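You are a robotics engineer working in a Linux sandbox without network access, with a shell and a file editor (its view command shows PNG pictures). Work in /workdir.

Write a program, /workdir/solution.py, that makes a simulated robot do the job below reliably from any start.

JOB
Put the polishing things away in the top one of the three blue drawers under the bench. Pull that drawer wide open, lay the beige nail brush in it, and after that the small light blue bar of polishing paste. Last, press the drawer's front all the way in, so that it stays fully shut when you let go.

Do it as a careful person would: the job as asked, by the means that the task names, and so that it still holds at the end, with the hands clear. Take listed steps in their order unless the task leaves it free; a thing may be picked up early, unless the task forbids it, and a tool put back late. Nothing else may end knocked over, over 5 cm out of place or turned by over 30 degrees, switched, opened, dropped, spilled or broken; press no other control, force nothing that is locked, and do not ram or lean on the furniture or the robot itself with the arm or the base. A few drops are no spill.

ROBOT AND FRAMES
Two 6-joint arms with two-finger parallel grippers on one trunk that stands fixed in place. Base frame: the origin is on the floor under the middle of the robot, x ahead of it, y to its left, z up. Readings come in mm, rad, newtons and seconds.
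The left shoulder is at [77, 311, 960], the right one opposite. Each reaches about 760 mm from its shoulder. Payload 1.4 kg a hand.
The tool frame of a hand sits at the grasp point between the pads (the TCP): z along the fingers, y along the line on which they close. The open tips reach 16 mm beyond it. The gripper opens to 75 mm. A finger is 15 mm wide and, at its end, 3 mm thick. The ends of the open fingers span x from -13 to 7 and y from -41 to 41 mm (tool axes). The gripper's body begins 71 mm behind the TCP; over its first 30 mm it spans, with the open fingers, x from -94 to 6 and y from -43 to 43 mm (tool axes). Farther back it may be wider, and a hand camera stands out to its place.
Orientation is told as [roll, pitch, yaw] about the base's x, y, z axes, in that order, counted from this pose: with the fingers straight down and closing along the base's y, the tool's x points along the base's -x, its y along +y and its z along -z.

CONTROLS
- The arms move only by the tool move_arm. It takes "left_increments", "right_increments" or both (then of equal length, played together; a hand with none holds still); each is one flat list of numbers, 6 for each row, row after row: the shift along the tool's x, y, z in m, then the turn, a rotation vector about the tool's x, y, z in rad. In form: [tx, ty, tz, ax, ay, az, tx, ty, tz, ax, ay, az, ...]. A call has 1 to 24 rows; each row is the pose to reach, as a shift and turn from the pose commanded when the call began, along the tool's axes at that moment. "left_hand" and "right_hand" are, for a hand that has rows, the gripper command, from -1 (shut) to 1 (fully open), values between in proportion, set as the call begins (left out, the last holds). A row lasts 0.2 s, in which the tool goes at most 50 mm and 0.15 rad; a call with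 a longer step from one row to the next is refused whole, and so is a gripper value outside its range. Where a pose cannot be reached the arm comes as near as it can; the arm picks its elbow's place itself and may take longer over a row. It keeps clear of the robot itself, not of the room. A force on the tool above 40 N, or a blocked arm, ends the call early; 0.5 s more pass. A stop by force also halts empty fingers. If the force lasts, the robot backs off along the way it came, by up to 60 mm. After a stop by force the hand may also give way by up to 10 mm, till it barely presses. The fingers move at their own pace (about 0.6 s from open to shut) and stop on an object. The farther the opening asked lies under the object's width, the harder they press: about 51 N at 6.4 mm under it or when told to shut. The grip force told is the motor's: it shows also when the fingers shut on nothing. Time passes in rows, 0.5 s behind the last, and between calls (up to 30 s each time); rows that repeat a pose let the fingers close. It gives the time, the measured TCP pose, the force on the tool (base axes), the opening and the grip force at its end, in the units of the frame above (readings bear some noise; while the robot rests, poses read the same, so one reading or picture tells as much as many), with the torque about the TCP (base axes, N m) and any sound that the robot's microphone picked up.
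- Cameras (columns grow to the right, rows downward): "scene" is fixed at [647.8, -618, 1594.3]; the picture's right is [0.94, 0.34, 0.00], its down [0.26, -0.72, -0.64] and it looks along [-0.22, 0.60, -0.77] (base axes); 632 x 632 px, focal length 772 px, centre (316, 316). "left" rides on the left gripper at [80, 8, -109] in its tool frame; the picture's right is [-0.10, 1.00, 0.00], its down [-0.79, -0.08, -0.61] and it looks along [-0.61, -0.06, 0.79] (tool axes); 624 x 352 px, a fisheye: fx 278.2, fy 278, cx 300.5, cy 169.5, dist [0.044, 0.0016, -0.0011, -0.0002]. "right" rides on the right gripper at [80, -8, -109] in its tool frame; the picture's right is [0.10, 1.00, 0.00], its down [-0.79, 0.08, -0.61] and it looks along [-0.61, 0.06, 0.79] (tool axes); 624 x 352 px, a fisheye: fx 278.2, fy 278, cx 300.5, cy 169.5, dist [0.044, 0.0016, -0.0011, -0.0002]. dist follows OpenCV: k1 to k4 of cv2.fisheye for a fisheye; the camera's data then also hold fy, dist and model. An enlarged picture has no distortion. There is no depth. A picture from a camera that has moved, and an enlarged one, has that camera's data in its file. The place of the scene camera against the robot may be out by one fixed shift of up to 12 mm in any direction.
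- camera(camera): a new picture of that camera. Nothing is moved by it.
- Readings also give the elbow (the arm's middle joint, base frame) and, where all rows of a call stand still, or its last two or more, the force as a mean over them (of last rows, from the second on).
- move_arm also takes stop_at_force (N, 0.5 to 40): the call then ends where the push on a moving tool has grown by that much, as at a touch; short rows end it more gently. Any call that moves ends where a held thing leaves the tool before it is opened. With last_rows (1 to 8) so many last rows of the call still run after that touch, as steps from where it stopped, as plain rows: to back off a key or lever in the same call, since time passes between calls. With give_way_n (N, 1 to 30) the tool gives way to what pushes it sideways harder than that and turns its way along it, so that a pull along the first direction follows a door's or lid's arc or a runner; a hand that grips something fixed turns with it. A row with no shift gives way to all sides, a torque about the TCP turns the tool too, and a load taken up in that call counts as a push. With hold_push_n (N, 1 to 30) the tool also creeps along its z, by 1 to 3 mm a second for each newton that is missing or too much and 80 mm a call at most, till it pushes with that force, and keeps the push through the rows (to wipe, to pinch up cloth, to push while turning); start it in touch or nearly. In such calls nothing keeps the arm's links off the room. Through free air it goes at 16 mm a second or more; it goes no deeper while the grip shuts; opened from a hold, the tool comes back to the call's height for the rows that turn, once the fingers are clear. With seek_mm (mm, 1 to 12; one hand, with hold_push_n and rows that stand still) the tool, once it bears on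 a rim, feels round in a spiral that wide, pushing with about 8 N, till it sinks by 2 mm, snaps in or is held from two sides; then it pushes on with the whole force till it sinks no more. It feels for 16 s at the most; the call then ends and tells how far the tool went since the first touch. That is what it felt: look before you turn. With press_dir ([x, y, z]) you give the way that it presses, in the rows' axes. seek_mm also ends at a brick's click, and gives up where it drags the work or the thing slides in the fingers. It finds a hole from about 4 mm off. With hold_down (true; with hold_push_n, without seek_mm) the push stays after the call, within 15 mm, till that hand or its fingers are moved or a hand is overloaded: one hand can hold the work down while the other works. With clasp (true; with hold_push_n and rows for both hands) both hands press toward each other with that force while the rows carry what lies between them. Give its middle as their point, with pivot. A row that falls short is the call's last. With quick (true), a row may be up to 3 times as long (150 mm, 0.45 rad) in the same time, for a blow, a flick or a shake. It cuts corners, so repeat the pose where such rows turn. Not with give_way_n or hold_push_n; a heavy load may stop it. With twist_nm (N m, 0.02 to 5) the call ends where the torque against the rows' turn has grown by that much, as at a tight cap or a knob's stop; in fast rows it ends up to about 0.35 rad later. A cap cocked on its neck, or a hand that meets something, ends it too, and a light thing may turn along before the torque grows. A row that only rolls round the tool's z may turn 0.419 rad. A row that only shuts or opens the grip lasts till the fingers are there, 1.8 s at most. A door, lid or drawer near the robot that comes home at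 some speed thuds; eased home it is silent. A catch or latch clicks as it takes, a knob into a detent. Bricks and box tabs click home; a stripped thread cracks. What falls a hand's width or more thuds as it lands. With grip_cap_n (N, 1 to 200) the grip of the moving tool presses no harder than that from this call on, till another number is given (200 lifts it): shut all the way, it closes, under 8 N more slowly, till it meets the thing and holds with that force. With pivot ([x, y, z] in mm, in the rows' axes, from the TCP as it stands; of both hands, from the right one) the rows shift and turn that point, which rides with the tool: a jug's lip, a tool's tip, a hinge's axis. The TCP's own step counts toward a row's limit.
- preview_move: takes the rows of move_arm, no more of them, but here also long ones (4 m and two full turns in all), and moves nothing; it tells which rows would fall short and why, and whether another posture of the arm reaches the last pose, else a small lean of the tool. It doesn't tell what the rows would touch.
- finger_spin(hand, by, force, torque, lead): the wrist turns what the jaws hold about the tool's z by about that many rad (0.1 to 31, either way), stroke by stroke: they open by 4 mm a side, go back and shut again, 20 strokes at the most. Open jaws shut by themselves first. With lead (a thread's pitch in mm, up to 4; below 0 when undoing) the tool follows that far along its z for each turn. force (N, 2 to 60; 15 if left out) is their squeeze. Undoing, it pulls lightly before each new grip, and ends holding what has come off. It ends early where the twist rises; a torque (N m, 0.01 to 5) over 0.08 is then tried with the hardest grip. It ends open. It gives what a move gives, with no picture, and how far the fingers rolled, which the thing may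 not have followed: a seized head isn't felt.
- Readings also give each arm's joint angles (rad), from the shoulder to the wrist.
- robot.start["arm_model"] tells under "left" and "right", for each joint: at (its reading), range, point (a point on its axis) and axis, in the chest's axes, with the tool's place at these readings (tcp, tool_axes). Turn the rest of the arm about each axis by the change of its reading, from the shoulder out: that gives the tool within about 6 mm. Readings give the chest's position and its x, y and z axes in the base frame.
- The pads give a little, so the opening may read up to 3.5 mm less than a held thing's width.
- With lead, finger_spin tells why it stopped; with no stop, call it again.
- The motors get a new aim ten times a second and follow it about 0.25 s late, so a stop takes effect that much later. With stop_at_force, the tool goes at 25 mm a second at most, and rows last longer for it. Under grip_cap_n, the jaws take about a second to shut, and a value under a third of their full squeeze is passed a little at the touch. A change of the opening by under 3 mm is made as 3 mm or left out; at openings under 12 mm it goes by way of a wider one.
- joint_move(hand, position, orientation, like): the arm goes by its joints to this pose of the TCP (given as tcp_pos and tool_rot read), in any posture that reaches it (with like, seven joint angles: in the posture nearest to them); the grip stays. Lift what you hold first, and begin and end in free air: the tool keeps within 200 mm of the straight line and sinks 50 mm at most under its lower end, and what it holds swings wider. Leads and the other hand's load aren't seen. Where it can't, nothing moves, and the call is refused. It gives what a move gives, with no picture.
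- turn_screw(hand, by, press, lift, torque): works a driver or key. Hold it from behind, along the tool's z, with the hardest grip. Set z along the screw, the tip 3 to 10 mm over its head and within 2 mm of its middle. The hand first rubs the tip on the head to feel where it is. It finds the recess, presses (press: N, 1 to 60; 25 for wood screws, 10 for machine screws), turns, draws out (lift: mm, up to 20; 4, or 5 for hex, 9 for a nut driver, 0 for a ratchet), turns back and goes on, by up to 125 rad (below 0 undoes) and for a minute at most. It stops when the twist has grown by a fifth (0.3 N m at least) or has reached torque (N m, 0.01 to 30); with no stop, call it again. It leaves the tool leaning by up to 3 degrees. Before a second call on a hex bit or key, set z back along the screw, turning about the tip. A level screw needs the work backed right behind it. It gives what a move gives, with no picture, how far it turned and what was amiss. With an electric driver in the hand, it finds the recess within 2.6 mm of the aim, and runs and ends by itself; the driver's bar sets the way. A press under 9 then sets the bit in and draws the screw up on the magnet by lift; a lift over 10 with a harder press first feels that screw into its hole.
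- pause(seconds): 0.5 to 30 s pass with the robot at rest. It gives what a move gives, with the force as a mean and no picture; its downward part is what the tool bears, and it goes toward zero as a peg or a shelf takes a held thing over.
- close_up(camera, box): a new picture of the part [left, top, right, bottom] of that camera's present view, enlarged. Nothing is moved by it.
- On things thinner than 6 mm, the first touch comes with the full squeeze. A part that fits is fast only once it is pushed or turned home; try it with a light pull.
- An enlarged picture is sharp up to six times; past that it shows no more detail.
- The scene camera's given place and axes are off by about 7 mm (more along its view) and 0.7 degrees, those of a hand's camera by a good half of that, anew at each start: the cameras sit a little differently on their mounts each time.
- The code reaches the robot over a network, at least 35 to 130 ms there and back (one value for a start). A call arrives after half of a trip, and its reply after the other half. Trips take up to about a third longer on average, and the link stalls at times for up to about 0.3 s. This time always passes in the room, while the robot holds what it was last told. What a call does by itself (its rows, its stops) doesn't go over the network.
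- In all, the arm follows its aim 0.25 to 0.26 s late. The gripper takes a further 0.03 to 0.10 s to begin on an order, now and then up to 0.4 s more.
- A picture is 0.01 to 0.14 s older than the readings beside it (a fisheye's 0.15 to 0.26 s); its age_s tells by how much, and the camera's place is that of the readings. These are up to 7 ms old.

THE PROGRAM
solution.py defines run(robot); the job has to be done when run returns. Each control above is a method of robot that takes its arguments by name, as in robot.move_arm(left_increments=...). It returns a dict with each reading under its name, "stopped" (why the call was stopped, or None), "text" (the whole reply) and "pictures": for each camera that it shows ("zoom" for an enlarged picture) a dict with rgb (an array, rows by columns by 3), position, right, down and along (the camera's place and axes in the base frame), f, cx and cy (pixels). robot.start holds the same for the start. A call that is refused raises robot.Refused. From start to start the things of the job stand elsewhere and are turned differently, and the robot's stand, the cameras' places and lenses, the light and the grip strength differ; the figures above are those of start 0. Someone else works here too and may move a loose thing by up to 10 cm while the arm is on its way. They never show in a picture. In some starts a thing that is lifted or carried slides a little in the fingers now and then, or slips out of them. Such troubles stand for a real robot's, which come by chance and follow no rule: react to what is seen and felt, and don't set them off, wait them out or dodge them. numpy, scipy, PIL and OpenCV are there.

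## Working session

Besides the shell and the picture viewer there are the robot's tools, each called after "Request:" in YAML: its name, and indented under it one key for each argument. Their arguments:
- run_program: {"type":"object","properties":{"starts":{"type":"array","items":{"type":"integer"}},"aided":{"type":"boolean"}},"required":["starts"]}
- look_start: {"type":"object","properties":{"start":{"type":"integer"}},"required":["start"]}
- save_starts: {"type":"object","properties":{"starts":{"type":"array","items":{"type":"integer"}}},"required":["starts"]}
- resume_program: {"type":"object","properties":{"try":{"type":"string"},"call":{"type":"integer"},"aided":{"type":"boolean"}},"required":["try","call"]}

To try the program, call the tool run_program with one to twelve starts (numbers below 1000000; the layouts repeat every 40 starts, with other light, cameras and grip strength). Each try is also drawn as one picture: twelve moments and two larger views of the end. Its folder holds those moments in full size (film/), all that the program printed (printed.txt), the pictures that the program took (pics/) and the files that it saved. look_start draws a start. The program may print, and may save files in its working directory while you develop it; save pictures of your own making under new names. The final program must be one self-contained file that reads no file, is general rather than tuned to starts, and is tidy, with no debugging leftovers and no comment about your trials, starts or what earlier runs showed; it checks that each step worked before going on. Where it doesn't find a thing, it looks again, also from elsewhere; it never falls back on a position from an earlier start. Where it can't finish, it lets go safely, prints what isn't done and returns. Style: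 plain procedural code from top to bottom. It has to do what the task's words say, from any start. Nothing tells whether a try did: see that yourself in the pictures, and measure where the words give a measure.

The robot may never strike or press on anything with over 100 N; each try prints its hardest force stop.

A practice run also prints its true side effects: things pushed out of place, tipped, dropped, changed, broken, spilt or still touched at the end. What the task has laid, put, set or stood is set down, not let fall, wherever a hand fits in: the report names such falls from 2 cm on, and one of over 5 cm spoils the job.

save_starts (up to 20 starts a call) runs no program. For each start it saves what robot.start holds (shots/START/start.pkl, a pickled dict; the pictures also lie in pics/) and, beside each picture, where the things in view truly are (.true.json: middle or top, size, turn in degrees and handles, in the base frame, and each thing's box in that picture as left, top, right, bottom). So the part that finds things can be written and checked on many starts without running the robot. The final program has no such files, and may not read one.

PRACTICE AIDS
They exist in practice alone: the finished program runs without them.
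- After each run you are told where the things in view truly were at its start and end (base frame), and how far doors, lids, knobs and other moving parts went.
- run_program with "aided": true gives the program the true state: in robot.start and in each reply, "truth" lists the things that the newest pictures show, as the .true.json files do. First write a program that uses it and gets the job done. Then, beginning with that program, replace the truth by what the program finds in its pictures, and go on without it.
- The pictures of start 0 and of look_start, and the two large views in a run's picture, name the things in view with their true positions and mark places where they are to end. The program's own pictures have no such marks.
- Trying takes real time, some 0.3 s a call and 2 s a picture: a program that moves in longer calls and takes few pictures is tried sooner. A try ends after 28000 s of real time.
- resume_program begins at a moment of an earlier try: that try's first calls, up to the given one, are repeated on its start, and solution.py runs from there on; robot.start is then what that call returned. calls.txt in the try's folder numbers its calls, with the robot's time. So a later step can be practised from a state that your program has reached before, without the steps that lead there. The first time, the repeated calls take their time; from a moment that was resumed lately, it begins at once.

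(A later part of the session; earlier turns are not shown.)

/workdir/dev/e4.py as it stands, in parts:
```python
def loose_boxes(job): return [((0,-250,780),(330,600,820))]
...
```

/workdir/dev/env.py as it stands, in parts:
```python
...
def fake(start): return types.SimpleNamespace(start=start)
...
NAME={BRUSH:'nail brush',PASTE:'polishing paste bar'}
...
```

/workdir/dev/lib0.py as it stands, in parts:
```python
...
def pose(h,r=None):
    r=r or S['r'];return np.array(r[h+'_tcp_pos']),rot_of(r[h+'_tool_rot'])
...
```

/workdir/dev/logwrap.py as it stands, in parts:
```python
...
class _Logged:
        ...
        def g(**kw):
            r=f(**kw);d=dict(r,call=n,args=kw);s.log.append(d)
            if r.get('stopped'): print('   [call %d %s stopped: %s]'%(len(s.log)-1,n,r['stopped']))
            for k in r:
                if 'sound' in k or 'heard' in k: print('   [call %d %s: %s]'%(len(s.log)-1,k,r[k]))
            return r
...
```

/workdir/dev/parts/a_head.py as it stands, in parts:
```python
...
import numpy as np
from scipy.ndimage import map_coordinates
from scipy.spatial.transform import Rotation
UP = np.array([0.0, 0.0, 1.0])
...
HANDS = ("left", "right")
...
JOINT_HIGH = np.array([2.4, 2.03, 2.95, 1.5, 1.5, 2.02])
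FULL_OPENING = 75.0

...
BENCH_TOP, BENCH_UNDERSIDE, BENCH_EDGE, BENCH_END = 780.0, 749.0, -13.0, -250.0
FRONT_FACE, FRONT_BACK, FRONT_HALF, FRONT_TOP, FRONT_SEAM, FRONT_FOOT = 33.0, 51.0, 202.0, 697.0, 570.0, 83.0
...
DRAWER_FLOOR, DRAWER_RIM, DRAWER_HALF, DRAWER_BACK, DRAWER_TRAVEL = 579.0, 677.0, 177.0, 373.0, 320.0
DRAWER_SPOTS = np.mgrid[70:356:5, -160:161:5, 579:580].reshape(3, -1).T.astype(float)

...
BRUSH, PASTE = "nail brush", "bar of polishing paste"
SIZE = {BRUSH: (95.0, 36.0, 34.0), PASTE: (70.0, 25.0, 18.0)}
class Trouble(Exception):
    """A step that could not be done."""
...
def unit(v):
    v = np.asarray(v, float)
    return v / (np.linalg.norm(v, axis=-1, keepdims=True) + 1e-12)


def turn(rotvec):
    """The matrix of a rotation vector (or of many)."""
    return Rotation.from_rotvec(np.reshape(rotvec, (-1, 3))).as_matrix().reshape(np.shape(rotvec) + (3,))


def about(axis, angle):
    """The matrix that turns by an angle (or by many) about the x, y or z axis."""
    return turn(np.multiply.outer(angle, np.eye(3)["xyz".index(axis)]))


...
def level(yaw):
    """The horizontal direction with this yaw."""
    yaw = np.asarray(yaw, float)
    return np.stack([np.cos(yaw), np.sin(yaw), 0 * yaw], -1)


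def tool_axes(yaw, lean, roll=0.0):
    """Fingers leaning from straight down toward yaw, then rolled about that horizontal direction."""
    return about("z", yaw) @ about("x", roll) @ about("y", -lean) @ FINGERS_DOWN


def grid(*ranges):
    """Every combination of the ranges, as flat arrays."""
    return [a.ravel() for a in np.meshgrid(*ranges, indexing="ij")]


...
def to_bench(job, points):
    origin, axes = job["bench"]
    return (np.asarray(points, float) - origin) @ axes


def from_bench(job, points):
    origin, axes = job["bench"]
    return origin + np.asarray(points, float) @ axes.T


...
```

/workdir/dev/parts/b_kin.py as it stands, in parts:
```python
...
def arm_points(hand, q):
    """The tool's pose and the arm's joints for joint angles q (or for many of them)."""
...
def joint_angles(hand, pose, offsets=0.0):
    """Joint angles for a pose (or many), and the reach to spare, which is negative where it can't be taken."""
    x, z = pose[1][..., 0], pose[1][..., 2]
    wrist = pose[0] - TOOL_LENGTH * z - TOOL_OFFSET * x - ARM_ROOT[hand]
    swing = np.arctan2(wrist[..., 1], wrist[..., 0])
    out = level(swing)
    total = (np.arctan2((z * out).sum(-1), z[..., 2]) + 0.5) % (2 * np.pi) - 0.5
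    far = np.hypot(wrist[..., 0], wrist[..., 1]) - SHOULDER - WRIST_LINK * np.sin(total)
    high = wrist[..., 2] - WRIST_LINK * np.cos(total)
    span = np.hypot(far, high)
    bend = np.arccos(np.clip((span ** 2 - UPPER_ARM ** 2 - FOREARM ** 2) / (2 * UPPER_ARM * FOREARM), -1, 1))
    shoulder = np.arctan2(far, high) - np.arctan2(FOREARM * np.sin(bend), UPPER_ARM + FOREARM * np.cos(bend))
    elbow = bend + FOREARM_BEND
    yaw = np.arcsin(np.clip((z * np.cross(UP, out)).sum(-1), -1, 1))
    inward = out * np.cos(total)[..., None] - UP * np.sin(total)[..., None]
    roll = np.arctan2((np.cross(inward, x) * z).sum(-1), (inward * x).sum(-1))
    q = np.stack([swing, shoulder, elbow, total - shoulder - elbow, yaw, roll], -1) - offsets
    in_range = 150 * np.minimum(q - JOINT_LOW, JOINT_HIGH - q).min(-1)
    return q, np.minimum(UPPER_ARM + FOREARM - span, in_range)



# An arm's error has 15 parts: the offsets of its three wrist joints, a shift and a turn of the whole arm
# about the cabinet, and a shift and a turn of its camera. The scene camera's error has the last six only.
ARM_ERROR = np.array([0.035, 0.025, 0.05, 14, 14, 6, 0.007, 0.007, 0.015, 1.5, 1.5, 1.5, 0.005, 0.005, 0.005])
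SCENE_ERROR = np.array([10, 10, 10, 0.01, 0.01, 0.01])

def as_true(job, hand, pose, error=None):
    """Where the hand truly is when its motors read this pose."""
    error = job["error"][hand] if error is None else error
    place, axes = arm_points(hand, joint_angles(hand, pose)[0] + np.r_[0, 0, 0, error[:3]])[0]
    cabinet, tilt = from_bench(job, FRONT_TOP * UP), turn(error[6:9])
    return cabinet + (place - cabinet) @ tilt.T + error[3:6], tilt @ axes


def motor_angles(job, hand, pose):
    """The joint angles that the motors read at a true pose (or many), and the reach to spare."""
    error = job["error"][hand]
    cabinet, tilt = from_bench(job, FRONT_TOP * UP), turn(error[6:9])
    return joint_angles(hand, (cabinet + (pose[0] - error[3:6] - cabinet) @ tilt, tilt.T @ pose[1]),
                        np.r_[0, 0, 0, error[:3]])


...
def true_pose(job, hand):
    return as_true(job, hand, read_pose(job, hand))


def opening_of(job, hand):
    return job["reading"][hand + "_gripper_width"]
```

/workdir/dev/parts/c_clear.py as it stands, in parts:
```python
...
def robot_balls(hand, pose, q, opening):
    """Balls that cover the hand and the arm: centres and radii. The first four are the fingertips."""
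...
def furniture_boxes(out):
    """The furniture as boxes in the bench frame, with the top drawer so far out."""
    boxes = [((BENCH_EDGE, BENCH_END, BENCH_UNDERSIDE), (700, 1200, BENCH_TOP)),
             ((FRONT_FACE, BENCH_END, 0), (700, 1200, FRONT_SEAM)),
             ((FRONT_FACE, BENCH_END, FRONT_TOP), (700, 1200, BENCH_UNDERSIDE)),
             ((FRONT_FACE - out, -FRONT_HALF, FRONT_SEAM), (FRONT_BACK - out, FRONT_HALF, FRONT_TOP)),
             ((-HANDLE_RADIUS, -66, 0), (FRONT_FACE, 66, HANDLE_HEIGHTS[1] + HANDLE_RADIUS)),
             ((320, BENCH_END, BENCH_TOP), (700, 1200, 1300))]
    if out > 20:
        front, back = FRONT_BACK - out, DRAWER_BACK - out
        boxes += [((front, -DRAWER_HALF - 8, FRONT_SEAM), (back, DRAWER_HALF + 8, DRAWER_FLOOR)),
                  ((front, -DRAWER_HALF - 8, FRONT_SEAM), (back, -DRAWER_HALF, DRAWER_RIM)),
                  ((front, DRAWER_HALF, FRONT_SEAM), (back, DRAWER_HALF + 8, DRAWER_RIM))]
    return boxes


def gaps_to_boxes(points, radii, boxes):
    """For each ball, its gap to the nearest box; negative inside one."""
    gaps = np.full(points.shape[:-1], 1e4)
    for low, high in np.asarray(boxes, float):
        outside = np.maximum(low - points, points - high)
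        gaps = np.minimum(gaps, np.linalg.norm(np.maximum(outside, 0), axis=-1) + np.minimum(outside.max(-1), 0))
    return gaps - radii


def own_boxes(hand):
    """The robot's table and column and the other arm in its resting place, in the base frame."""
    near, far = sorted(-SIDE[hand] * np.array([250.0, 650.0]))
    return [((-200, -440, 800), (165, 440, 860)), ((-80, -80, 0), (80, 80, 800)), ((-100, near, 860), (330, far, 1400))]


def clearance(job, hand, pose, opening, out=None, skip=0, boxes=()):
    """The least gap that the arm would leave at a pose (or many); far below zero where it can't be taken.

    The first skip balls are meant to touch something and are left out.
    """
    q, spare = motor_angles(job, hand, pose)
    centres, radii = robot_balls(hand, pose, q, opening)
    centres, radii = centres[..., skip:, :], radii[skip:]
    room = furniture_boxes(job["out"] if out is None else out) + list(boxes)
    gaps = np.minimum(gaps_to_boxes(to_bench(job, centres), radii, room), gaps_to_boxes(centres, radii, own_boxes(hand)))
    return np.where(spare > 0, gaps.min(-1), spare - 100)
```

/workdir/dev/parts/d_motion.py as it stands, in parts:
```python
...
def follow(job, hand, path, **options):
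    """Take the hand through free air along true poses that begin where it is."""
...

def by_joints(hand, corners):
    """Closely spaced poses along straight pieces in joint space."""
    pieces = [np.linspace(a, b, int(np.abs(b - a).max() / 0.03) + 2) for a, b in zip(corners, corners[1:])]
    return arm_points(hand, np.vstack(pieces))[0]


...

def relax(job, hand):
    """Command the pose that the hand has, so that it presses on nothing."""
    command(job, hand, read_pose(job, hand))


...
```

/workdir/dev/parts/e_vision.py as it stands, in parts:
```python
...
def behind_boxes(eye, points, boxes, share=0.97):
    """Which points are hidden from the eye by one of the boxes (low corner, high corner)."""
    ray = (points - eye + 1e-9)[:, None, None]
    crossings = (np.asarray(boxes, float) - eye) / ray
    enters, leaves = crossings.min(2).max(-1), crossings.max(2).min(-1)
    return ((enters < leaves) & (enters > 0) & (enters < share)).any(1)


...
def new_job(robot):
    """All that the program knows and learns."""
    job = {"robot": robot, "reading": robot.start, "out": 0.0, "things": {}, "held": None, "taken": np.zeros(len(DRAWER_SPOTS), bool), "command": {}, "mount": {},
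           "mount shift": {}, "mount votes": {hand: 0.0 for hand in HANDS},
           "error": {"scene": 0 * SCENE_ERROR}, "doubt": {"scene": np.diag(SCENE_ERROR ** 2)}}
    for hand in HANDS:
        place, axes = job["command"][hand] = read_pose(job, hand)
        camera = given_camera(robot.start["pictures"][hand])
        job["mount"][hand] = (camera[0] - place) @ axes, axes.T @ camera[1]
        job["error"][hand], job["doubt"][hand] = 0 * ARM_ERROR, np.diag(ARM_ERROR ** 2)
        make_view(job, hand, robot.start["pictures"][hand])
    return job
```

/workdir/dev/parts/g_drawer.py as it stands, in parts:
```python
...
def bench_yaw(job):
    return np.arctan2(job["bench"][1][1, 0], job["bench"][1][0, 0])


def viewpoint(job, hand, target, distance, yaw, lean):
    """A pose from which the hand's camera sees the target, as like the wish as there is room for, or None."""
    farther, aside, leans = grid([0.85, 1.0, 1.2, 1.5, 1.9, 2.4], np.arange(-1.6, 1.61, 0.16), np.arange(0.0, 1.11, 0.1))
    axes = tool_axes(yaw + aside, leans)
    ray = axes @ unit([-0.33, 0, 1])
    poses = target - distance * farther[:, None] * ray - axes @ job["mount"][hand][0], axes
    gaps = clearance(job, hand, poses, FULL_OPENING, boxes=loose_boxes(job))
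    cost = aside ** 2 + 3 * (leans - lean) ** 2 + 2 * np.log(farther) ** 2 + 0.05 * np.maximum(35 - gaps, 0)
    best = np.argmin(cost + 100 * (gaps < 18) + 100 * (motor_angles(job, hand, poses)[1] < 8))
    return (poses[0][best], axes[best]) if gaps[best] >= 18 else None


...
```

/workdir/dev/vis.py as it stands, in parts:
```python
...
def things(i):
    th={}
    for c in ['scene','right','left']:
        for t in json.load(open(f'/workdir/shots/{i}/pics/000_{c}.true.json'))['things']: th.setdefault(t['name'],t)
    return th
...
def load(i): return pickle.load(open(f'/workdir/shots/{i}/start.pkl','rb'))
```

View /workdir/pics/m1.png

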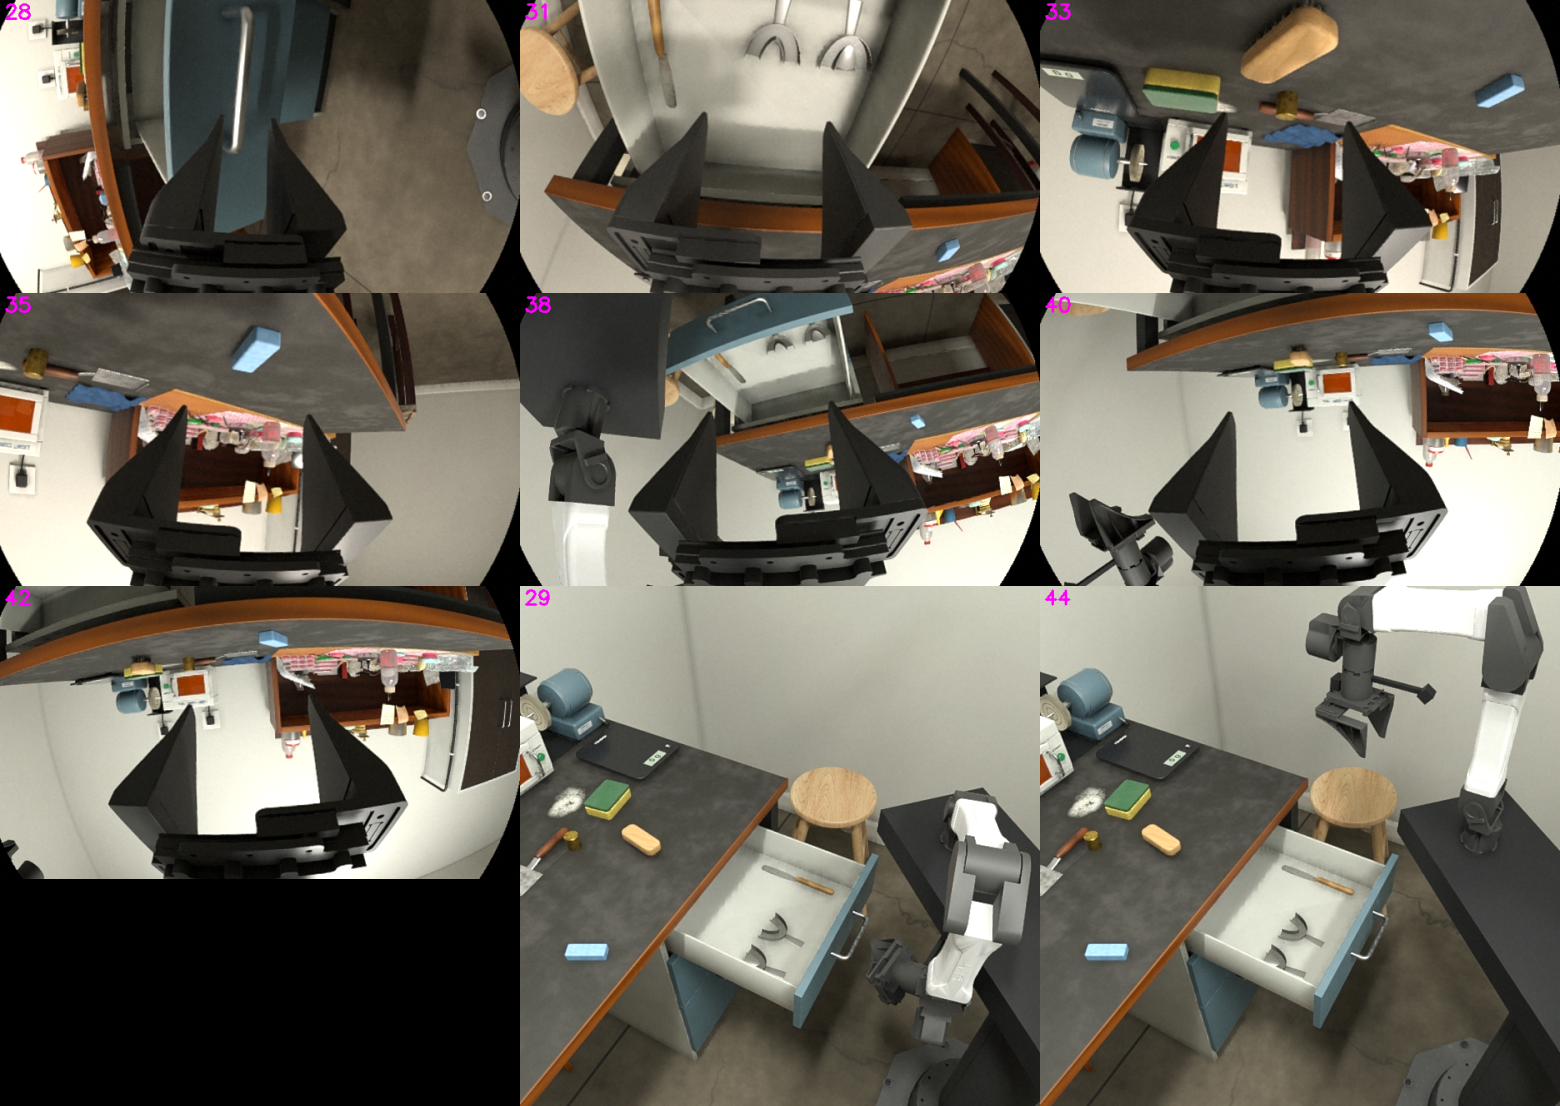

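```bash
cd /workdir; python3 - <<'E'
import re
p='dev/parts/a_head.py';s=open(p).read()
s=s.replace("from scipy.ndimage import map_coordinates","from scipy.ndimage import distance_transform_edt, map_coordinates")
s=s.replace("DRAWER_SPOTS = np.mgrid[70:356:5, -160:161:5, 579:580].reshape(3, -1).T.astype(float)",
"DRAWER_SPOTS = np.moveaxis(np.mgrid[70:356:5, -160:161:5, 579:580][..., 0], 0, -1).astype(float)\nCONTENTS_HEIGHT = 20.0")
open(p,'w').write(s)

p='dev/parts/b_kin.py';s=open(p).read()
s=s.replace("14, 14, 6, 0.007","16, 16, 6, 0.007")
s=s.replace('''def as_true(job, hand, pose, error=None):
    """Where the hand truly is when its motors read this pose."""
    error = job["error"][hand] if error is None else error
    place, axes = arm_points(hand, joint_angles(hand, pose)[0] + np.r_[0, 0, 0, error[:3]])[0]
    cabinet, tilt = from_bench(job, FRONT_TOP * UP), turn(error[6:9])
    return cabinet + (place - cabinet) @ tilt.T + error[3:6], tilt @ axes
''','''def pose_at(job, hand, q, error=None):
    """Where the hand truly is when its motors read these joint angles."""
    error = job["error"][hand] if error is None else error
    place, axes = arm_points(hand, q + np.r_[0, 0, 0, error[:3]])[0]
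    cabinet, tilt = from_bench(job, FRONT_TOP * UP), turn(error[6:9])
    return cabinet + (place - cabinet) @ tilt.T + error[3:6], tilt @ axes


def as_true(job, hand, pose, error=None):
    """Where the hand truly is when its motors read this pose."""
    return pose_at(job, hand, joint_angles(hand, pose)[0], error)
''')
s=s.replace("in_range)\n\n\n\n","in_range)\n\n\n")
open(p,'w').write(s)

p='dev/parts/c_clear.py';s=open(p).read()
i=s.index("def clearance(")
s=s[:i]+'''def gaps_to_thing(points, radii, name, place):
    """For each ball, its gap to a thing that lies at this place (x, y, z, yaw)."""
    length, width, height = SIZE[name]
    box = (-length / 2, -width / 2, 0), (length / 2, width / 2, height)
    return gaps_to_boxes((points - place[:3]) @ about("z", place[3]), radii, [box])


def gaps_to_loose(job, points, radii, but=None):
    """For each ball, its gap to what lies on the bench and in the open drawer."""
    on_bench = to_bench(job, points)
    cells = (on_bench[..., :2] + [job["out"], 0] - DRAWER_SPOTS[0, 0, :2]) / 5
    room = 5 * distance_transform_edt(~job["taken"]) if job["taken"].any() else np.full(job["taken"].shape, 200.0)
    aside = map_coordinates(room, np.moveaxis(cells, -1, 0), order=1, mode="nearest")
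    gaps = np.hypot(aside, np.maximum(on_bench[..., 2] - DRAWER_FLOOR - CONTENTS_HEIGHT, 0)) - radii
    for name, place in job["things"].items():
        if name != but:
            gaps = np.minimum(gaps, gaps_to_thing(points, radii, name, place))
    return gaps


def clearance(job, hand, pose, opening, out=None, skip=0, but=None):
    """The least gap that the arm would leave at a pose (or many); far below zero where it can't be taken.

    The first skip balls are meant to touch the furniture, and the thing named by but is meant to be touched.
    """
    q, spare = motor_angles(job, hand, pose)
    centres, radii = robot_balls(hand, pose, q, opening)
    gaps = np.minimum(gaps_to_boxes(centres, radii, own_boxes(hand)), gaps_to_loose(job, centres, radii, but))
    furniture = furniture_boxes(job["out"] if out is None else out)
    gaps = np.minimum(gaps.min(-1), gaps_to_boxes(to_bench(job, centres[..., skip:, :]), radii[skip:], furniture).min(-1))
    return np.where(spare > 0, gaps, spare - 100)
'''
s=s.replace('''((320, BENCH_END, BENCH_TOP), (700, 1200, 1300))]''','''((255, BENCH_END, BENCH_TOP), (700, 1200, BENCH_TOP + 35)),
             ((320, BENCH_END, BENCH_TOP), (700, 1200, 1300))]''')
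s=s.replace('''    gaps = np.full(points.shape[:-1], 1e4)
    for low, high in np.asarray(boxes, float):
        outside = np.maximum(low - points, points - high)
        gaps = np.minimum(gaps, np.linalg.norm(np.maximum(outside, 0), axis=-1) + np.minimum(outside.max(-1), 0))
    return gaps - radii''','''    gaps, parts = 1e4, np.ascontiguousarray(np.moveaxis(points, -1, 0))
    for corners in boxes:
        outside = np.array([np.maximum(low - part, part - high) for part, low, high in zip(parts, *corners)])
        gaps = np.minimum(gaps, np.sqrt((np.maximum(outside, 0) ** 2).sum(0)) + np.minimum(outside.max(0), 0))
    return gaps - radii''')
open(p,'w').write(s)

p='dev/parts/d_motion.py';s=open(p).read()
i=s.index("def by_joints(");j=s.index("def relax(")
s=s[:i]+'''def fall_height(job, points):
    """How far a thing would fall from these points; toward the edges of what would catch it, that counts as more."""
    points = to_bench(job, points)
    flat = points * [1, 1, 0]
    bench = ((BENCH_EDGE + 25, BENCH_END, -1), (700, 1200, 1))
    drawer = ((FRONT_BACK - job["out"] + 60, 55 - DRAWER_HALF, -1), (700, DRAWER_HALF - 55, 1))
    under = np.where(points[..., 0] > BENCH_EDGE, BENCH_TOP, DRAWER_FLOOR)
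    return points[..., 2] - under + 20 * np.maximum(gaps_to_boxes(flat, 0, [bench, drawer]), 0)


def find_way(job, hand, goal, opening, load=None):
    """Poses from where the hand is to a goal that keep clear of everything, or None.

    A load is balls in the tool frame, as centres and a radius. It is carried low, over the bench or the drawer.
    """
    first, last = (motor_angles(job, hand, pose)[0] for pose in (true_pose(job, hand), goal))
    t = np.linspace(0, 1, 50)[:, None]
    waves = np.sin(np.pi * t * np.arange(1, 5)) / np.arange(1, 5)

    def judge(bends):
        q = first + t * (last - first) + waves @ bends
        q[..., 2] = np.maximum(q[..., 2], min(first[2], last[2], 0.6))
        path = pose_at(job, hand, q)
        gaps = clearance(job, hand, path, opening)
        steps = np.linalg.norm(np.diff(path[0], axis=1, prepend=path[0][:, :1]), axis=-1)
        cost = steps.sum(1) + 150 * np.linalg.norm(np.diff(q, axis=1), axis=-1).sum(1)
        if load is not None:
            centres = path[0][..., None, :] + load[0] @ np.swapaxes(path[1], -1, -2)
            to_furniture = gaps_to_boxes(to_bench(job, centres), load[1], furniture_boxes(job["out"]))
            gaps = np.minimum(gaps, np.minimum(to_furniture, gaps_to_loose(job, centres, load[1])).min(-1))
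            cost += (steps * fall_height(job, centres.mean(-2))).sum(1) / 150
        gone = np.cumsum(steps, 1)
        needed = np.minimum(np.minimum(gaps[:, :1] + 0.15 * gone, gaps[:, -1:] + 0.15 * (gone[:, -1:] - gone)), 30)
        lack = np.maximum(needed - gaps, 0)
        return cost + 40 * lack.max(1) + 60 * lack.mean(1), lack.max(1), path

    chance = np.random.default_rng(0)
    for boldness in (0.2, 0.5, 0.9):
        best, spread = np.zeros((1, 4, 6)), boldness
        for _ in range(14):
            cost, lack, path = judge(best[:1])
            if lack[0] < 1 and load is None:
                break
            bends = np.vstack([best, best.mean(0) + spread * chance.normal(size=(50, 4, 6))])
            best = bends[np.argsort(judge(bends)[0])[:8]]
            spread = 0.4 * spread + 0.6 * best.std(0)
        if lack[0] < 10:
            return path[0][0], path[1][0]
    return None


def travel(job, hand, goal, opening=None):
    """Bring the empty hand to a true pose."""
    for _ in range(2):
        path = find_way(job, hand, goal, max(opening_of(job, hand), opening or 0))
        if path is None:
            raise Trouble("there is no clear way for the %s hand" % hand)
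        if not follow(job, hand, path, opening=opening):
            return
    raise Trouble("the %s hand was stopped on its way" % hand)


'''+s[j:]
s=s.rstrip('\n')+'\n'
open(p,'w').write(s)

p='dev/parts/e_vision.py';s=open(p).read()
s='\n'+s.lstrip('\n')
s=s.replace('''    job = {"robot": robot, "reading": robot.start, "out": 0.0, "things": {}, "held": None, "taken": np.zeros(len(DRAWER_SPOTS), bool), "command": {}, "mount": {},
           "mount shift": {}, "mount votes": {hand: 0.0 for hand in HANDS},''','''    job = {"robot": robot, "reading": robot.start, "command": {},
           "out": 0.0, "things": {}, "taken": np.zeros(DRAWER_SPOTS.shape[:2], bool),
           "mount": {}, "mount shift": {}, "mount votes": {hand: 0.0 for hand in HANDS},''')
s=s.replace('''    ray = (points - eye + 1e-9)[:, None, None]
    crossings = (np.asarray(boxes, float) - eye) / ray
    enters, leaves = crossings.min(2).max(-1), crossings.max(2).min(-1)
    return ((enters < leaves) & (enters > 0) & (enters < share)).any(1)''','''    crossings = (np.asarray(boxes, float) - eye) / (points - eye + 1e-9)[..., None, None, :]
    enters, leaves = crossings.min(-2).max(-1), crossings.max(-2).min(-1)
    return ((enters < leaves) & (enters > 0) & (enters < share)).any(-1)''')
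open(p,'w').write(s.rstrip('\n')+'\n')
p='dev/parts/g_drawer.py';s=open(p).read()
s=s.replace(", boxes=loose_boxes(job)","")
open(p,'w').write(s)
E
cat > dev/parts/h_plan.py <<'E'

# ----------------------------------------------- planning grasps and places

def tip_depth(lean):
    """How far the fingertips reach below the TCP."""
    return np.maximum(5 * np.sin(lean) + 13 * np.cos(lean), 16 * np.cos(lean) - 9 * np.sin(lean))


def raised(pose, height):
    return pose[0] + height * UP, pose[1]


def withdrawn(pose, distance):
    """The pose so far upward and back along the fingers."""
    return pose[0] + distance * unit(UP - pose[1][..., 2]), pose[1]


def tightness(gaps, wanted):
    """The cost of leaving less room than wanted; an overlap is ruled out."""
    return np.where(gaps > 0, 4 * np.maximum(1 - gaps / wanted, 0) ** 2, np.inf)


def tilt_cost(tilt):
    return 3 * tilt ** 2


def place_options(job, hand, name, along, height):
    """The ways to lay a thing on the free floor of the drawer, if it is held so far along it and so high.

    Gives their costs, the hand's leans, its poses and the thing's places.
    """
    length, width, _ = SIZE[name]
    inward, aside, yaws = grid(np.arange(100, 330, 12.0) - job["out"], np.arange(-144, 145, 12.0),
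                               bench_yaw(job) + np.radians(np.arange(-105, 106, 15)))
    middles = from_bench(job, np.c_[inward, aside, 0 * aside + DRAWER_FLOOR])
    spine = middles[:, None] + level(yaws)[:, None] * (np.linspace(-0.5, 0.5, 5)[:, None] * (length - width)) + 15 * UP
    walls = [box for box in furniture_boxes(job["out"]) if box[1][2] > DRAWER_FLOOR]
    room = np.minimum(gaps_to_boxes(to_bench(job, spine), width / 2, walls), gaps_to_loose(job, spine, width / 2, name))
    room = room.min(1)
    which, leans = grid(np.flatnonzero(room > 4), np.radians(np.arange(6, 49, 7)))
    heights = np.maximum(height, tip_depth(leans))
    poses = middles[which] + along * level(yaws[which]) + heights[:, None] * UP, tool_axes(yaws[which], leans)
    spare = motor_angles(job, hand, poses)[1]
    near = spare > 4
    which, leans, spare, poses = which[near], leans[near], spare[near], (poses[0][near], poses[1][near])
    gaps = np.minimum(clearance(job, hand, poses, width + 22, skip=14, but=name),
                      clearance(job, hand, withdrawn(poses, 60), width + 22, but=name))
    cost = tightness(room[which], 35) + tightness(gaps, 24) + tightness(spare, 25)
    return cost, leans, poses, np.c_[middles[which], yaws[which]]


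def grasp_options(job, hand, name, place):
    """The ways to take a thing that lies at this place. The jaws may come askew; they turn the thing as they shut.

    Gives their costs, the hand's leans, its poses and how far along the thing they hold it.
    """
    length, width, height = SIZE[name]
    ends, skews, leans, rolls, alongs = grid([0, np.pi], np.radians(np.arange(-48, 49, 8)), np.radians(np.arange(0, 81, 4)),
                                             np.radians([-10, -5, 0, 5, 10]), np.linspace(-0.3, 0.15, 7) * length)
    heights = tip_depth(leans) + np.maximum(height - 24, 3 + 20 * np.abs(rolls))
    poses = (place[:3] + alongs[:, None] * level(place[3] + ends) + heights[:, None] * UP,
             tool_axes(place[3] + ends + skews, leans, rolls))
    q, spare = motor_angles(job, hand, poses)
    near = spare > 2
    q, spare, skews, leans, rolls, alongs, *poses = (part[near] for part in (q, spare, skews, leans, rolls, alongs, *poses))
    centres, radii = robot_balls(hand, poses, q, FULL_OPENING)
    play = np.minimum(*(gaps_to_thing(centres + lift * UP, radii, name, place).min(1) for lift in (0, 10)))
    gaps = np.minimum(*(clearance(job, hand, raised(poses, lift), FULL_OPENING, skip=14, but=name) for lift in (0, ABOVE)))
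    cost = (tightness(play + 2, 12) + tightness(gaps, 16) + tightness(spare, 14)
            + 6 * skews ** 2 + 40 * rolls ** 2 + 25 * (alongs / length) ** 2)
    return cost, leans, poses, alongs


def laying_costs(job, name):
    """For each hand that can lay the thing in the drawer: the costs and leans of its best ways to."""
    found = {}
    for hand in HANDS:
        cost, leans = place_options(job, hand, name, 0.0, SIZE[name][2] / 2 + 6)[:2]
        if np.isfinite(cost).any():
            found[hand] = np.array([(cost[leans == lean].min(), lean) for lean in np.unique(leans)]).T
    return found


def plan_grasp(job, name, place, laying):
    """The best grasp of a thing that can be followed by laying it in the drawer: cost, hand, pose and offset."""
    best = np.inf, None, None, None
    for hand, (lay_costs, lay_leans) in laying.items():
        cost, leans, poses, alongs = grasp_options(job, hand, name, place)
        cost = cost + (lay_costs + tilt_cost(leans[:, None] - lay_leans)).min(1)
        if len(cost) and cost.min() < best[0]:
            k = np.argmin(cost)
            best = cost[k], hand, (poses[0][k], poses[1][k]), alongs[k]
    return best
E
sed -i 's/^FULL_OPENING = 75.0/FULL_OPENING = 75.0\nABOVE = 60.0/' dev/parts/a_head.py
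python3 - <<'E'
import sys;sys.path.insert(0,'/workdir/dev')
from env import *
log,notes=pickle.load(open('/workdir/runs/006_start16/log.pkl','rb'))
th={t['name']:t for t in log[0]['truth']};o,B=vis.bench(th)
for t in log[44]['truth']: 
    c=(np.array(t['centre'])-o)@B
    if c[0]<420: print(t['name'],c,t.get('size'),t.get('yaw'),t.get('foot_top_z'))
E
cat > dev/t16.py <<'E'
from env import *
def fake_job(i):
    s=vis.load(i);job=new_job(fake(s));th=vis.things(i);job['bench']=vis.bench(th);job['out']=318.
    S=DRAWER_SPOTS-[318,0,0];n,e=S[...,0],S[...,1]
    job['taken']=((n>-150)&(n<-100)&(((e>-15)&(e<60))|(e>90)))|((n>-207)&(n<-100)&((abs(e-22)<10)|(abs(e-127)<10)))|((abs(e+135)<12)&(n>-205)&(n<0))
    for k,v in NAME.items(): job['things'][k]=np.r_[th[v]['centre'][:2],780,np.radians(th[v]['yaw'])]
    return job
def lean_of(p): return np.arccos(-p[1][2,2])
if __name__=='__main__':
  for i in range(20):
    job=fake_job(i)
    for name in (BRUSH,PASTE):
        t=time.time();lay=laying_costs(job,name);t1=time.time();p=job['things'][name];c,h,g,al=plan_grasp(job,name,p,lay);t2=time.time()
        if h is None: print(i,name[:4],'NO GRASP',list(lay));continue
        y=g[1][:,1];sk=(np.degrees(np.arctan2(y[1],y[0])-p[3]))%180-90
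        pc,pl,pp,pm=place_options(job,h,name,al,g[0][2]-780);k=np.argmin(pc+tilt_cost(pl-lean_of(g)))
        print(f'{i:2d} {name[:4]} {h:5s} cost {c:4.1f} lean {np.degrees(lean_of(g)):3.0f} skew {sk:3.0f} roll {np.degrees(y[2]):3.0f} along {al:3.0f} gap {clearance(job,h,g,75,skip=14,but=name):3.0f} spare {motor_angles(job,h,g)[1]:3.0f} | place {pc[k]:4.1f} lean {np.degrees(pl[k]):3.0f} at',to_bench(job,pm[k,:3])[:2].round(),round(np.degrees(pm[k,3]-bench_yaw(job))),f'{t1-t:.1f}s {t2-t1:.1f}s')
        job['things'][name]=pm[k]
E
python3 dev/t16.py
```

```text
top drawer [-142.1   -0.7  612. ] None None None
nail brush [151.3  89.1 797. ] [95.0, 36.0, 34.0] -56.0 [780.0, 814.0]
 0 nail right cost  1.4 lean  72 skew  -8 roll   0 along -14 gap  16 spare  14 | place  0.6 lean  48 at [-38. -60.] -15 0.1s 0.1s
 0 bar  right cost  1.1 lean  60 skew -16 roll   0 along  -5 gap  17 spare  13 | place  0.1 lean  41 at [-194.  -60.] -90 0.2s 0.3s
 1 nail left  cost  7.1 lean  76 skew  32 roll   0 along -21 gap  11 spare  13 | place  2.9 lean  48 at [-182.  -60.] -75 0.1s 0.0s
 1 bar  left  cost  7.7 lean  68 skew  16 roll   0 along   0 gap  18 spare  13 | place  6.8 lean  48 at [-86.  72.] -15 0.1s 0.0s
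 2 nail right cost  4.5 lean  64 skew -32 roll   0 along -21 gap  19 spare  13 | place  0.0 lean  41 at [-38. -60.] 0 0.2s 0.1s
 2 bar  left  cost  2.0 lean  52 skew  32 roll   0 along   0 gap  19 spare  19 | place  0.1 lean  41 at [-182.  -60.] -75 0.2s 0.1s
 3 nail right cost  0.5 lean  60 skew  -8 roll   0 along   0 gap  54 spare  20 | place  0.4 lean  48 at [-50. -60.] -15 0.1s 0.2s
 3 bar  right cost  1.2 lean  64 skew  -8 roll   0 along -10 gap  18 spare  14 | place  0.3 lean  41 at [-206.  -60.] -105 0.2s 0.3s
 4 nail right cost  0.2 lean  52 skew   0 roll   0 along   0 gap  64 spare  19 | place  0.3 lean  48 at [-50. -60.] -15 0.1s 0.2s
 4 bar  right cost  2.3 lean  64 skew -24 roll   0 along -10 gap  13 spare  15 | place  0.3 lean  41 at [-206.  -60.] -105 0.2s 0.2s
 5 nail right cost  2.4 lean  80 skew -16 roll   0 along -14 gap  17 spare  12 | place  0.1 lean  41 at [-50. -60.] 0 0.1s 0.0s
 5 bar  left  cost  1.9 lean  72 skew   0 roll   0 along  -5 gap  21 spare  15 | place  1.7 lean  48 at [-194.  -60.] -75 0.1s 0.1s
 6 nail left  cost  4.7 lean  48 skew   0 roll   0 along   0 gap  19 spare 115 | place  4.9 lean  41 at [-62.  60.] -30 0.1s 0.2s
 6 bar  right cost  2.9 lean  68 skew   8 roll   0 along -16 gap   9 spare  13 | place  0.1 lean  41 at [-50. -48.] -15 0.2s 0.1s
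 7 nail left  cost  1.9 lean  64 skew -16 roll  -5 along   0 gap  17 spare  15 | place  1.0 lean  48 at [-38.  72.] 0 0.2s 0.1s
7 bar  NO GRASP ['left', 'right']
 8 nail right cost  0.2 lean  48 skew   0 roll   0 along   0 gap  69 spare  28 | place  0.2 lean  48 at [-50. -60.] -15 0.1s 0.2s
 8 bar  left  cost  2.9 lean  40 skew   0 roll   0 along   0 gap  33 spare  96 | place  2.9 lean  41 at [-50.  96.] -15 0.2s 0.3s
 9 nail right cost  1.0 lean  56 skew   8 roll   0 along -14 gap  14 spare  16 | place  0.1 lean  41 at [-50. -48.] 15 0.3s 0.1s
 9 bar  left  cost  0.1 lean  40 skew  -0 roll   0 along   0 gap  52 spare  22 | place  0.1 lean  41 at [-182.  -60.] -75 0.3s 0.1s
10 nail left  cost  6.6 lean  76 skew  24 roll   5 along -21 gap  12 spare  10 | place  2.9 lean  48 at [-182.  -60.] -75 0.1s 0.0s
10 bar  left  cost  9.1 lean  76 skew  24 roll   0 along  -5 gap  11 spare  16 | place  6.5 lean  48 at [-62.  84.] 0 0.1s 0.0s
11 nail left  cost  2.3 lean  76 skew  -8 roll   0 along  -7 gap  13 spare  12 | place  1.2 lean  48 at [-26.  84.] 0 0.2s 0.0s
11 bar  left  cost  0.1 lean  48 skew   0 roll   0 along   0 gap  54 spare  27 | place  0.1 lean  41 at [-182.  -60.] -75 0.2s 0.1s
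12 nail left  cost  3.4 lean  60 skew  24 roll   0 along -14 gap  13 spare  13 | place  0.5 lean  48 at [-26.  72.] 0 0.2s 0.1s
12 bar  left  cost  0.2 lean  52 skew   0 roll   0 along   0 gap  31 spare  14 | place  0.1 lean  41 at [-182.  -60.] -75 0.2s 0.1s
13 nail left  cost  7.5 lean  53 skew -32 roll -10 along -14 gap   7 spare   8 | place  0.1 lean  41 at [-50. -60.] -15 0.4s 0.1s
13 bar  left  cost  2.2 lean  44 skew  32 roll   5 along   0 gap  25 spare  17 | place  0.1 lean  41 at [-182.  -60.] -75 0.4s 0.1s
14 nail left  cost  8.1 lean  53 skew  24 roll  10 along  -7 gap   9 spare  13 | place  3.6 lean  41 at [-50.  96.] -15 0.1s 0.1s
14 bar  right cost  5.9 lean  60 skew -48 roll  -5 along  10 gap  13 spare  17 | place  0.1 lean  41 at [-182.  -60.] -90 0.2s 0.3s
15 nail right cost  0.1 lean  48 skew   0 roll   0 along   0 gap  41 spare  27 | place  0.0 lean  41 at [-62. -60.] 0 0.3s 0.1s
15 bar  left  cost  2.4 lean  52 skew -16 roll  -5 along -16 gap  13 spare  13 | place  0.1 lean  41 at [-38.  72.] 0 0.3s 0.1s
16 nail right cost  0.1 lean  48 skew   0 roll   0 along   0 gap  19 spare  17 | place  0.0 lean  41 at [-62. -60.] 0 0.4s 0.1s
16 bar  right cost  1.5 lean  68 skew   0 roll   0 along   0 gap  19 spare  15 | place  0.4 lean  34 at [-170.  -60.] -75 0.3s 0.0s
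17 nail left  cost  0.8 lean  48 skew  -0 roll   0 along   0 gap  19 spare  97 | place  0.8 lean  48 at [-38.  72.] 0 0.3s 0.2s
17 bar  left  cost  0.1 lean  40 skew   0 roll   0 along   0 gap  33 spare  27 | place  0.1 lean  41 at [-182.  -60.] -75 0.3s 0.2s
18 nail right cost  2.6 lean  52 skew -24 roll  -5 along  -7 gap   9 spare  13 | place  0.0 lean  41 at [-50. -60.] 0 0.3s 0.1s
18 bar  left  cost  0.1 lean  40 skew  -0 roll   0 along   0 gap  69 spare  57 | place  0.1 lean  41 at [-182.  -60.] -75 0.3s 0.2s
19 nail right cost  4.3 lean  60 skew -32 roll  -5 along   0 gap  14 spare  14 | place  0.0 lean  41 at [-62. -60.] 0 0.2s 0.1s
19 bar  left  cost  0.7 lean  64 skew  -8 roll   0 along   0 gap  16 spare  17 | place  0.1 lean  41 at [-182.  -60.] -75 0.2s 0.1sTraceback (most recent call last):
  File "<stdin>", line 6, in <module>
KeyError: 'centre'
```

```bash
cd /workdir; cat > dev/t17.py <<'E'
from t16 import *
C=[]
for i in range(20):
    job=fake_job(i)
    for name in (BRUSH,PASTE):
        lay=laying_costs(job,name);p=job['things'][name].copy();row=[]
        for y in range(0,180,15):
            p[3]=bench_yaw(job)+np.radians(y);row.append(plan_grasp(job,name,p,lay)[0])
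        C.append(row)
        if max(row)>8: print(f'{i:2d}',name[:4],to_bench(job,p[:3])[:2].round(),np.array(row))
        c,h,g,al=plan_grasp(job,name,job['things'][name],lay)
        if h:
            pc,pl,pp,pm=place_options(job,h,name,al,g[0][2]-780);job['things'][name]=pm[np.argmin(pc+tilt_cost(pl-lean_of(g)))]
C=np.array(C);print('inf',np.isinf(C).mean(),'>10',(C>10).mean(),'>7',(C>7).mean())
E
python3 dev/t17.py
```

```text
 1 nail [ 38. 122.] [2.3 2.5 2.2 2.5 4.2 7.3 9.8 5.3 3.1 2.4 2.3 2.1]
 1 bar  [ 77. 290.] [ 7.1  7.3  7.7  8.6 10.4 14.1  inf 13.5  9.3  7.9  7.3  7.2]
 5 nail [47. 39.] [ 1.   0.8  0.8  1.1  2.   5.  12.9  8.5  5.6  3.9  3.4  1.9]
 5 bar  [ 82. 202.] [ 2.   2.5  3.4  5.5 10.2  inf  inf 10.3  4.8  3.   2.1  1.9]
 7 bar  [117. 171.] [ 1.8  2.3  3.4  5.9 12.8  inf  inf  inf 11.4  5.7  3.3  2.2]
 9 nail [120.  34.] [ 0.8  0.7  1.2  1.9  3.1  5.5  inf  inf 13.3  5.6  2.4  1.1]
10 nail [34. 53.] [0.9 0.7 0.7 0.8 1.6 3.8 8.  6.6 3.7 2.9 2.6 1.7]
10 bar  [ 40. 188.] [ 6.9  7.2  7.6  8.4 10.3 13.6 11.3  8.8  7.7  7.2  6.9  6.9]
11 nail [98. 83.] [2.2 1.8 2.1 3.7 7.6 inf inf inf 7.3 4.1 2.3 2. ]
12 nail [ 78. 105.] [1.4 1.1 1.1 1.8 3.9 9.3 inf 8.6 3.7 1.8 1.4 1.3]
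12 bar  [ 87. 257.] [0.2 0.3 0.5 1.2 2.6 6.  9.3 5.6 2.5 1.1 0.4 0.2]
13 nail [174. 163.] [2.  2.7 4.3 7.8 inf inf inf 6.3 3.4 2.3 1.8 1.7]
14 nail [164.  58.] [ 8.8 13.8  inf 13.8  8.7  6.9  5.9  5.3  4.9  5.1  5.7  6.8]
15 bar  [125. 154.] [ 1.8  2.4  3.9  7.3 14.1  inf 13.3  6.7  4.7  3.7  3.   2. ]
16 bar  [ 71. 347.] [ 2.4  1.7  1.4  1.8  2.7  5.1 11.6  inf  inf 11.7  6.4  3.9]
18 nail [93. 29.] [ 0.2  0.2  0.2  0.7  1.9  3.3  6.5 10.9  4.9  2.4  1.   0.4]
19 bar  [ 97. 193.] [ 0.5  0.7  1.4  2.8  5.7 15.1  inf 10.7  4.7  2.   1.   0.5]
inf 0.041666666666666664 >10 0.08541666666666667 >7 0.14583333333333334
```

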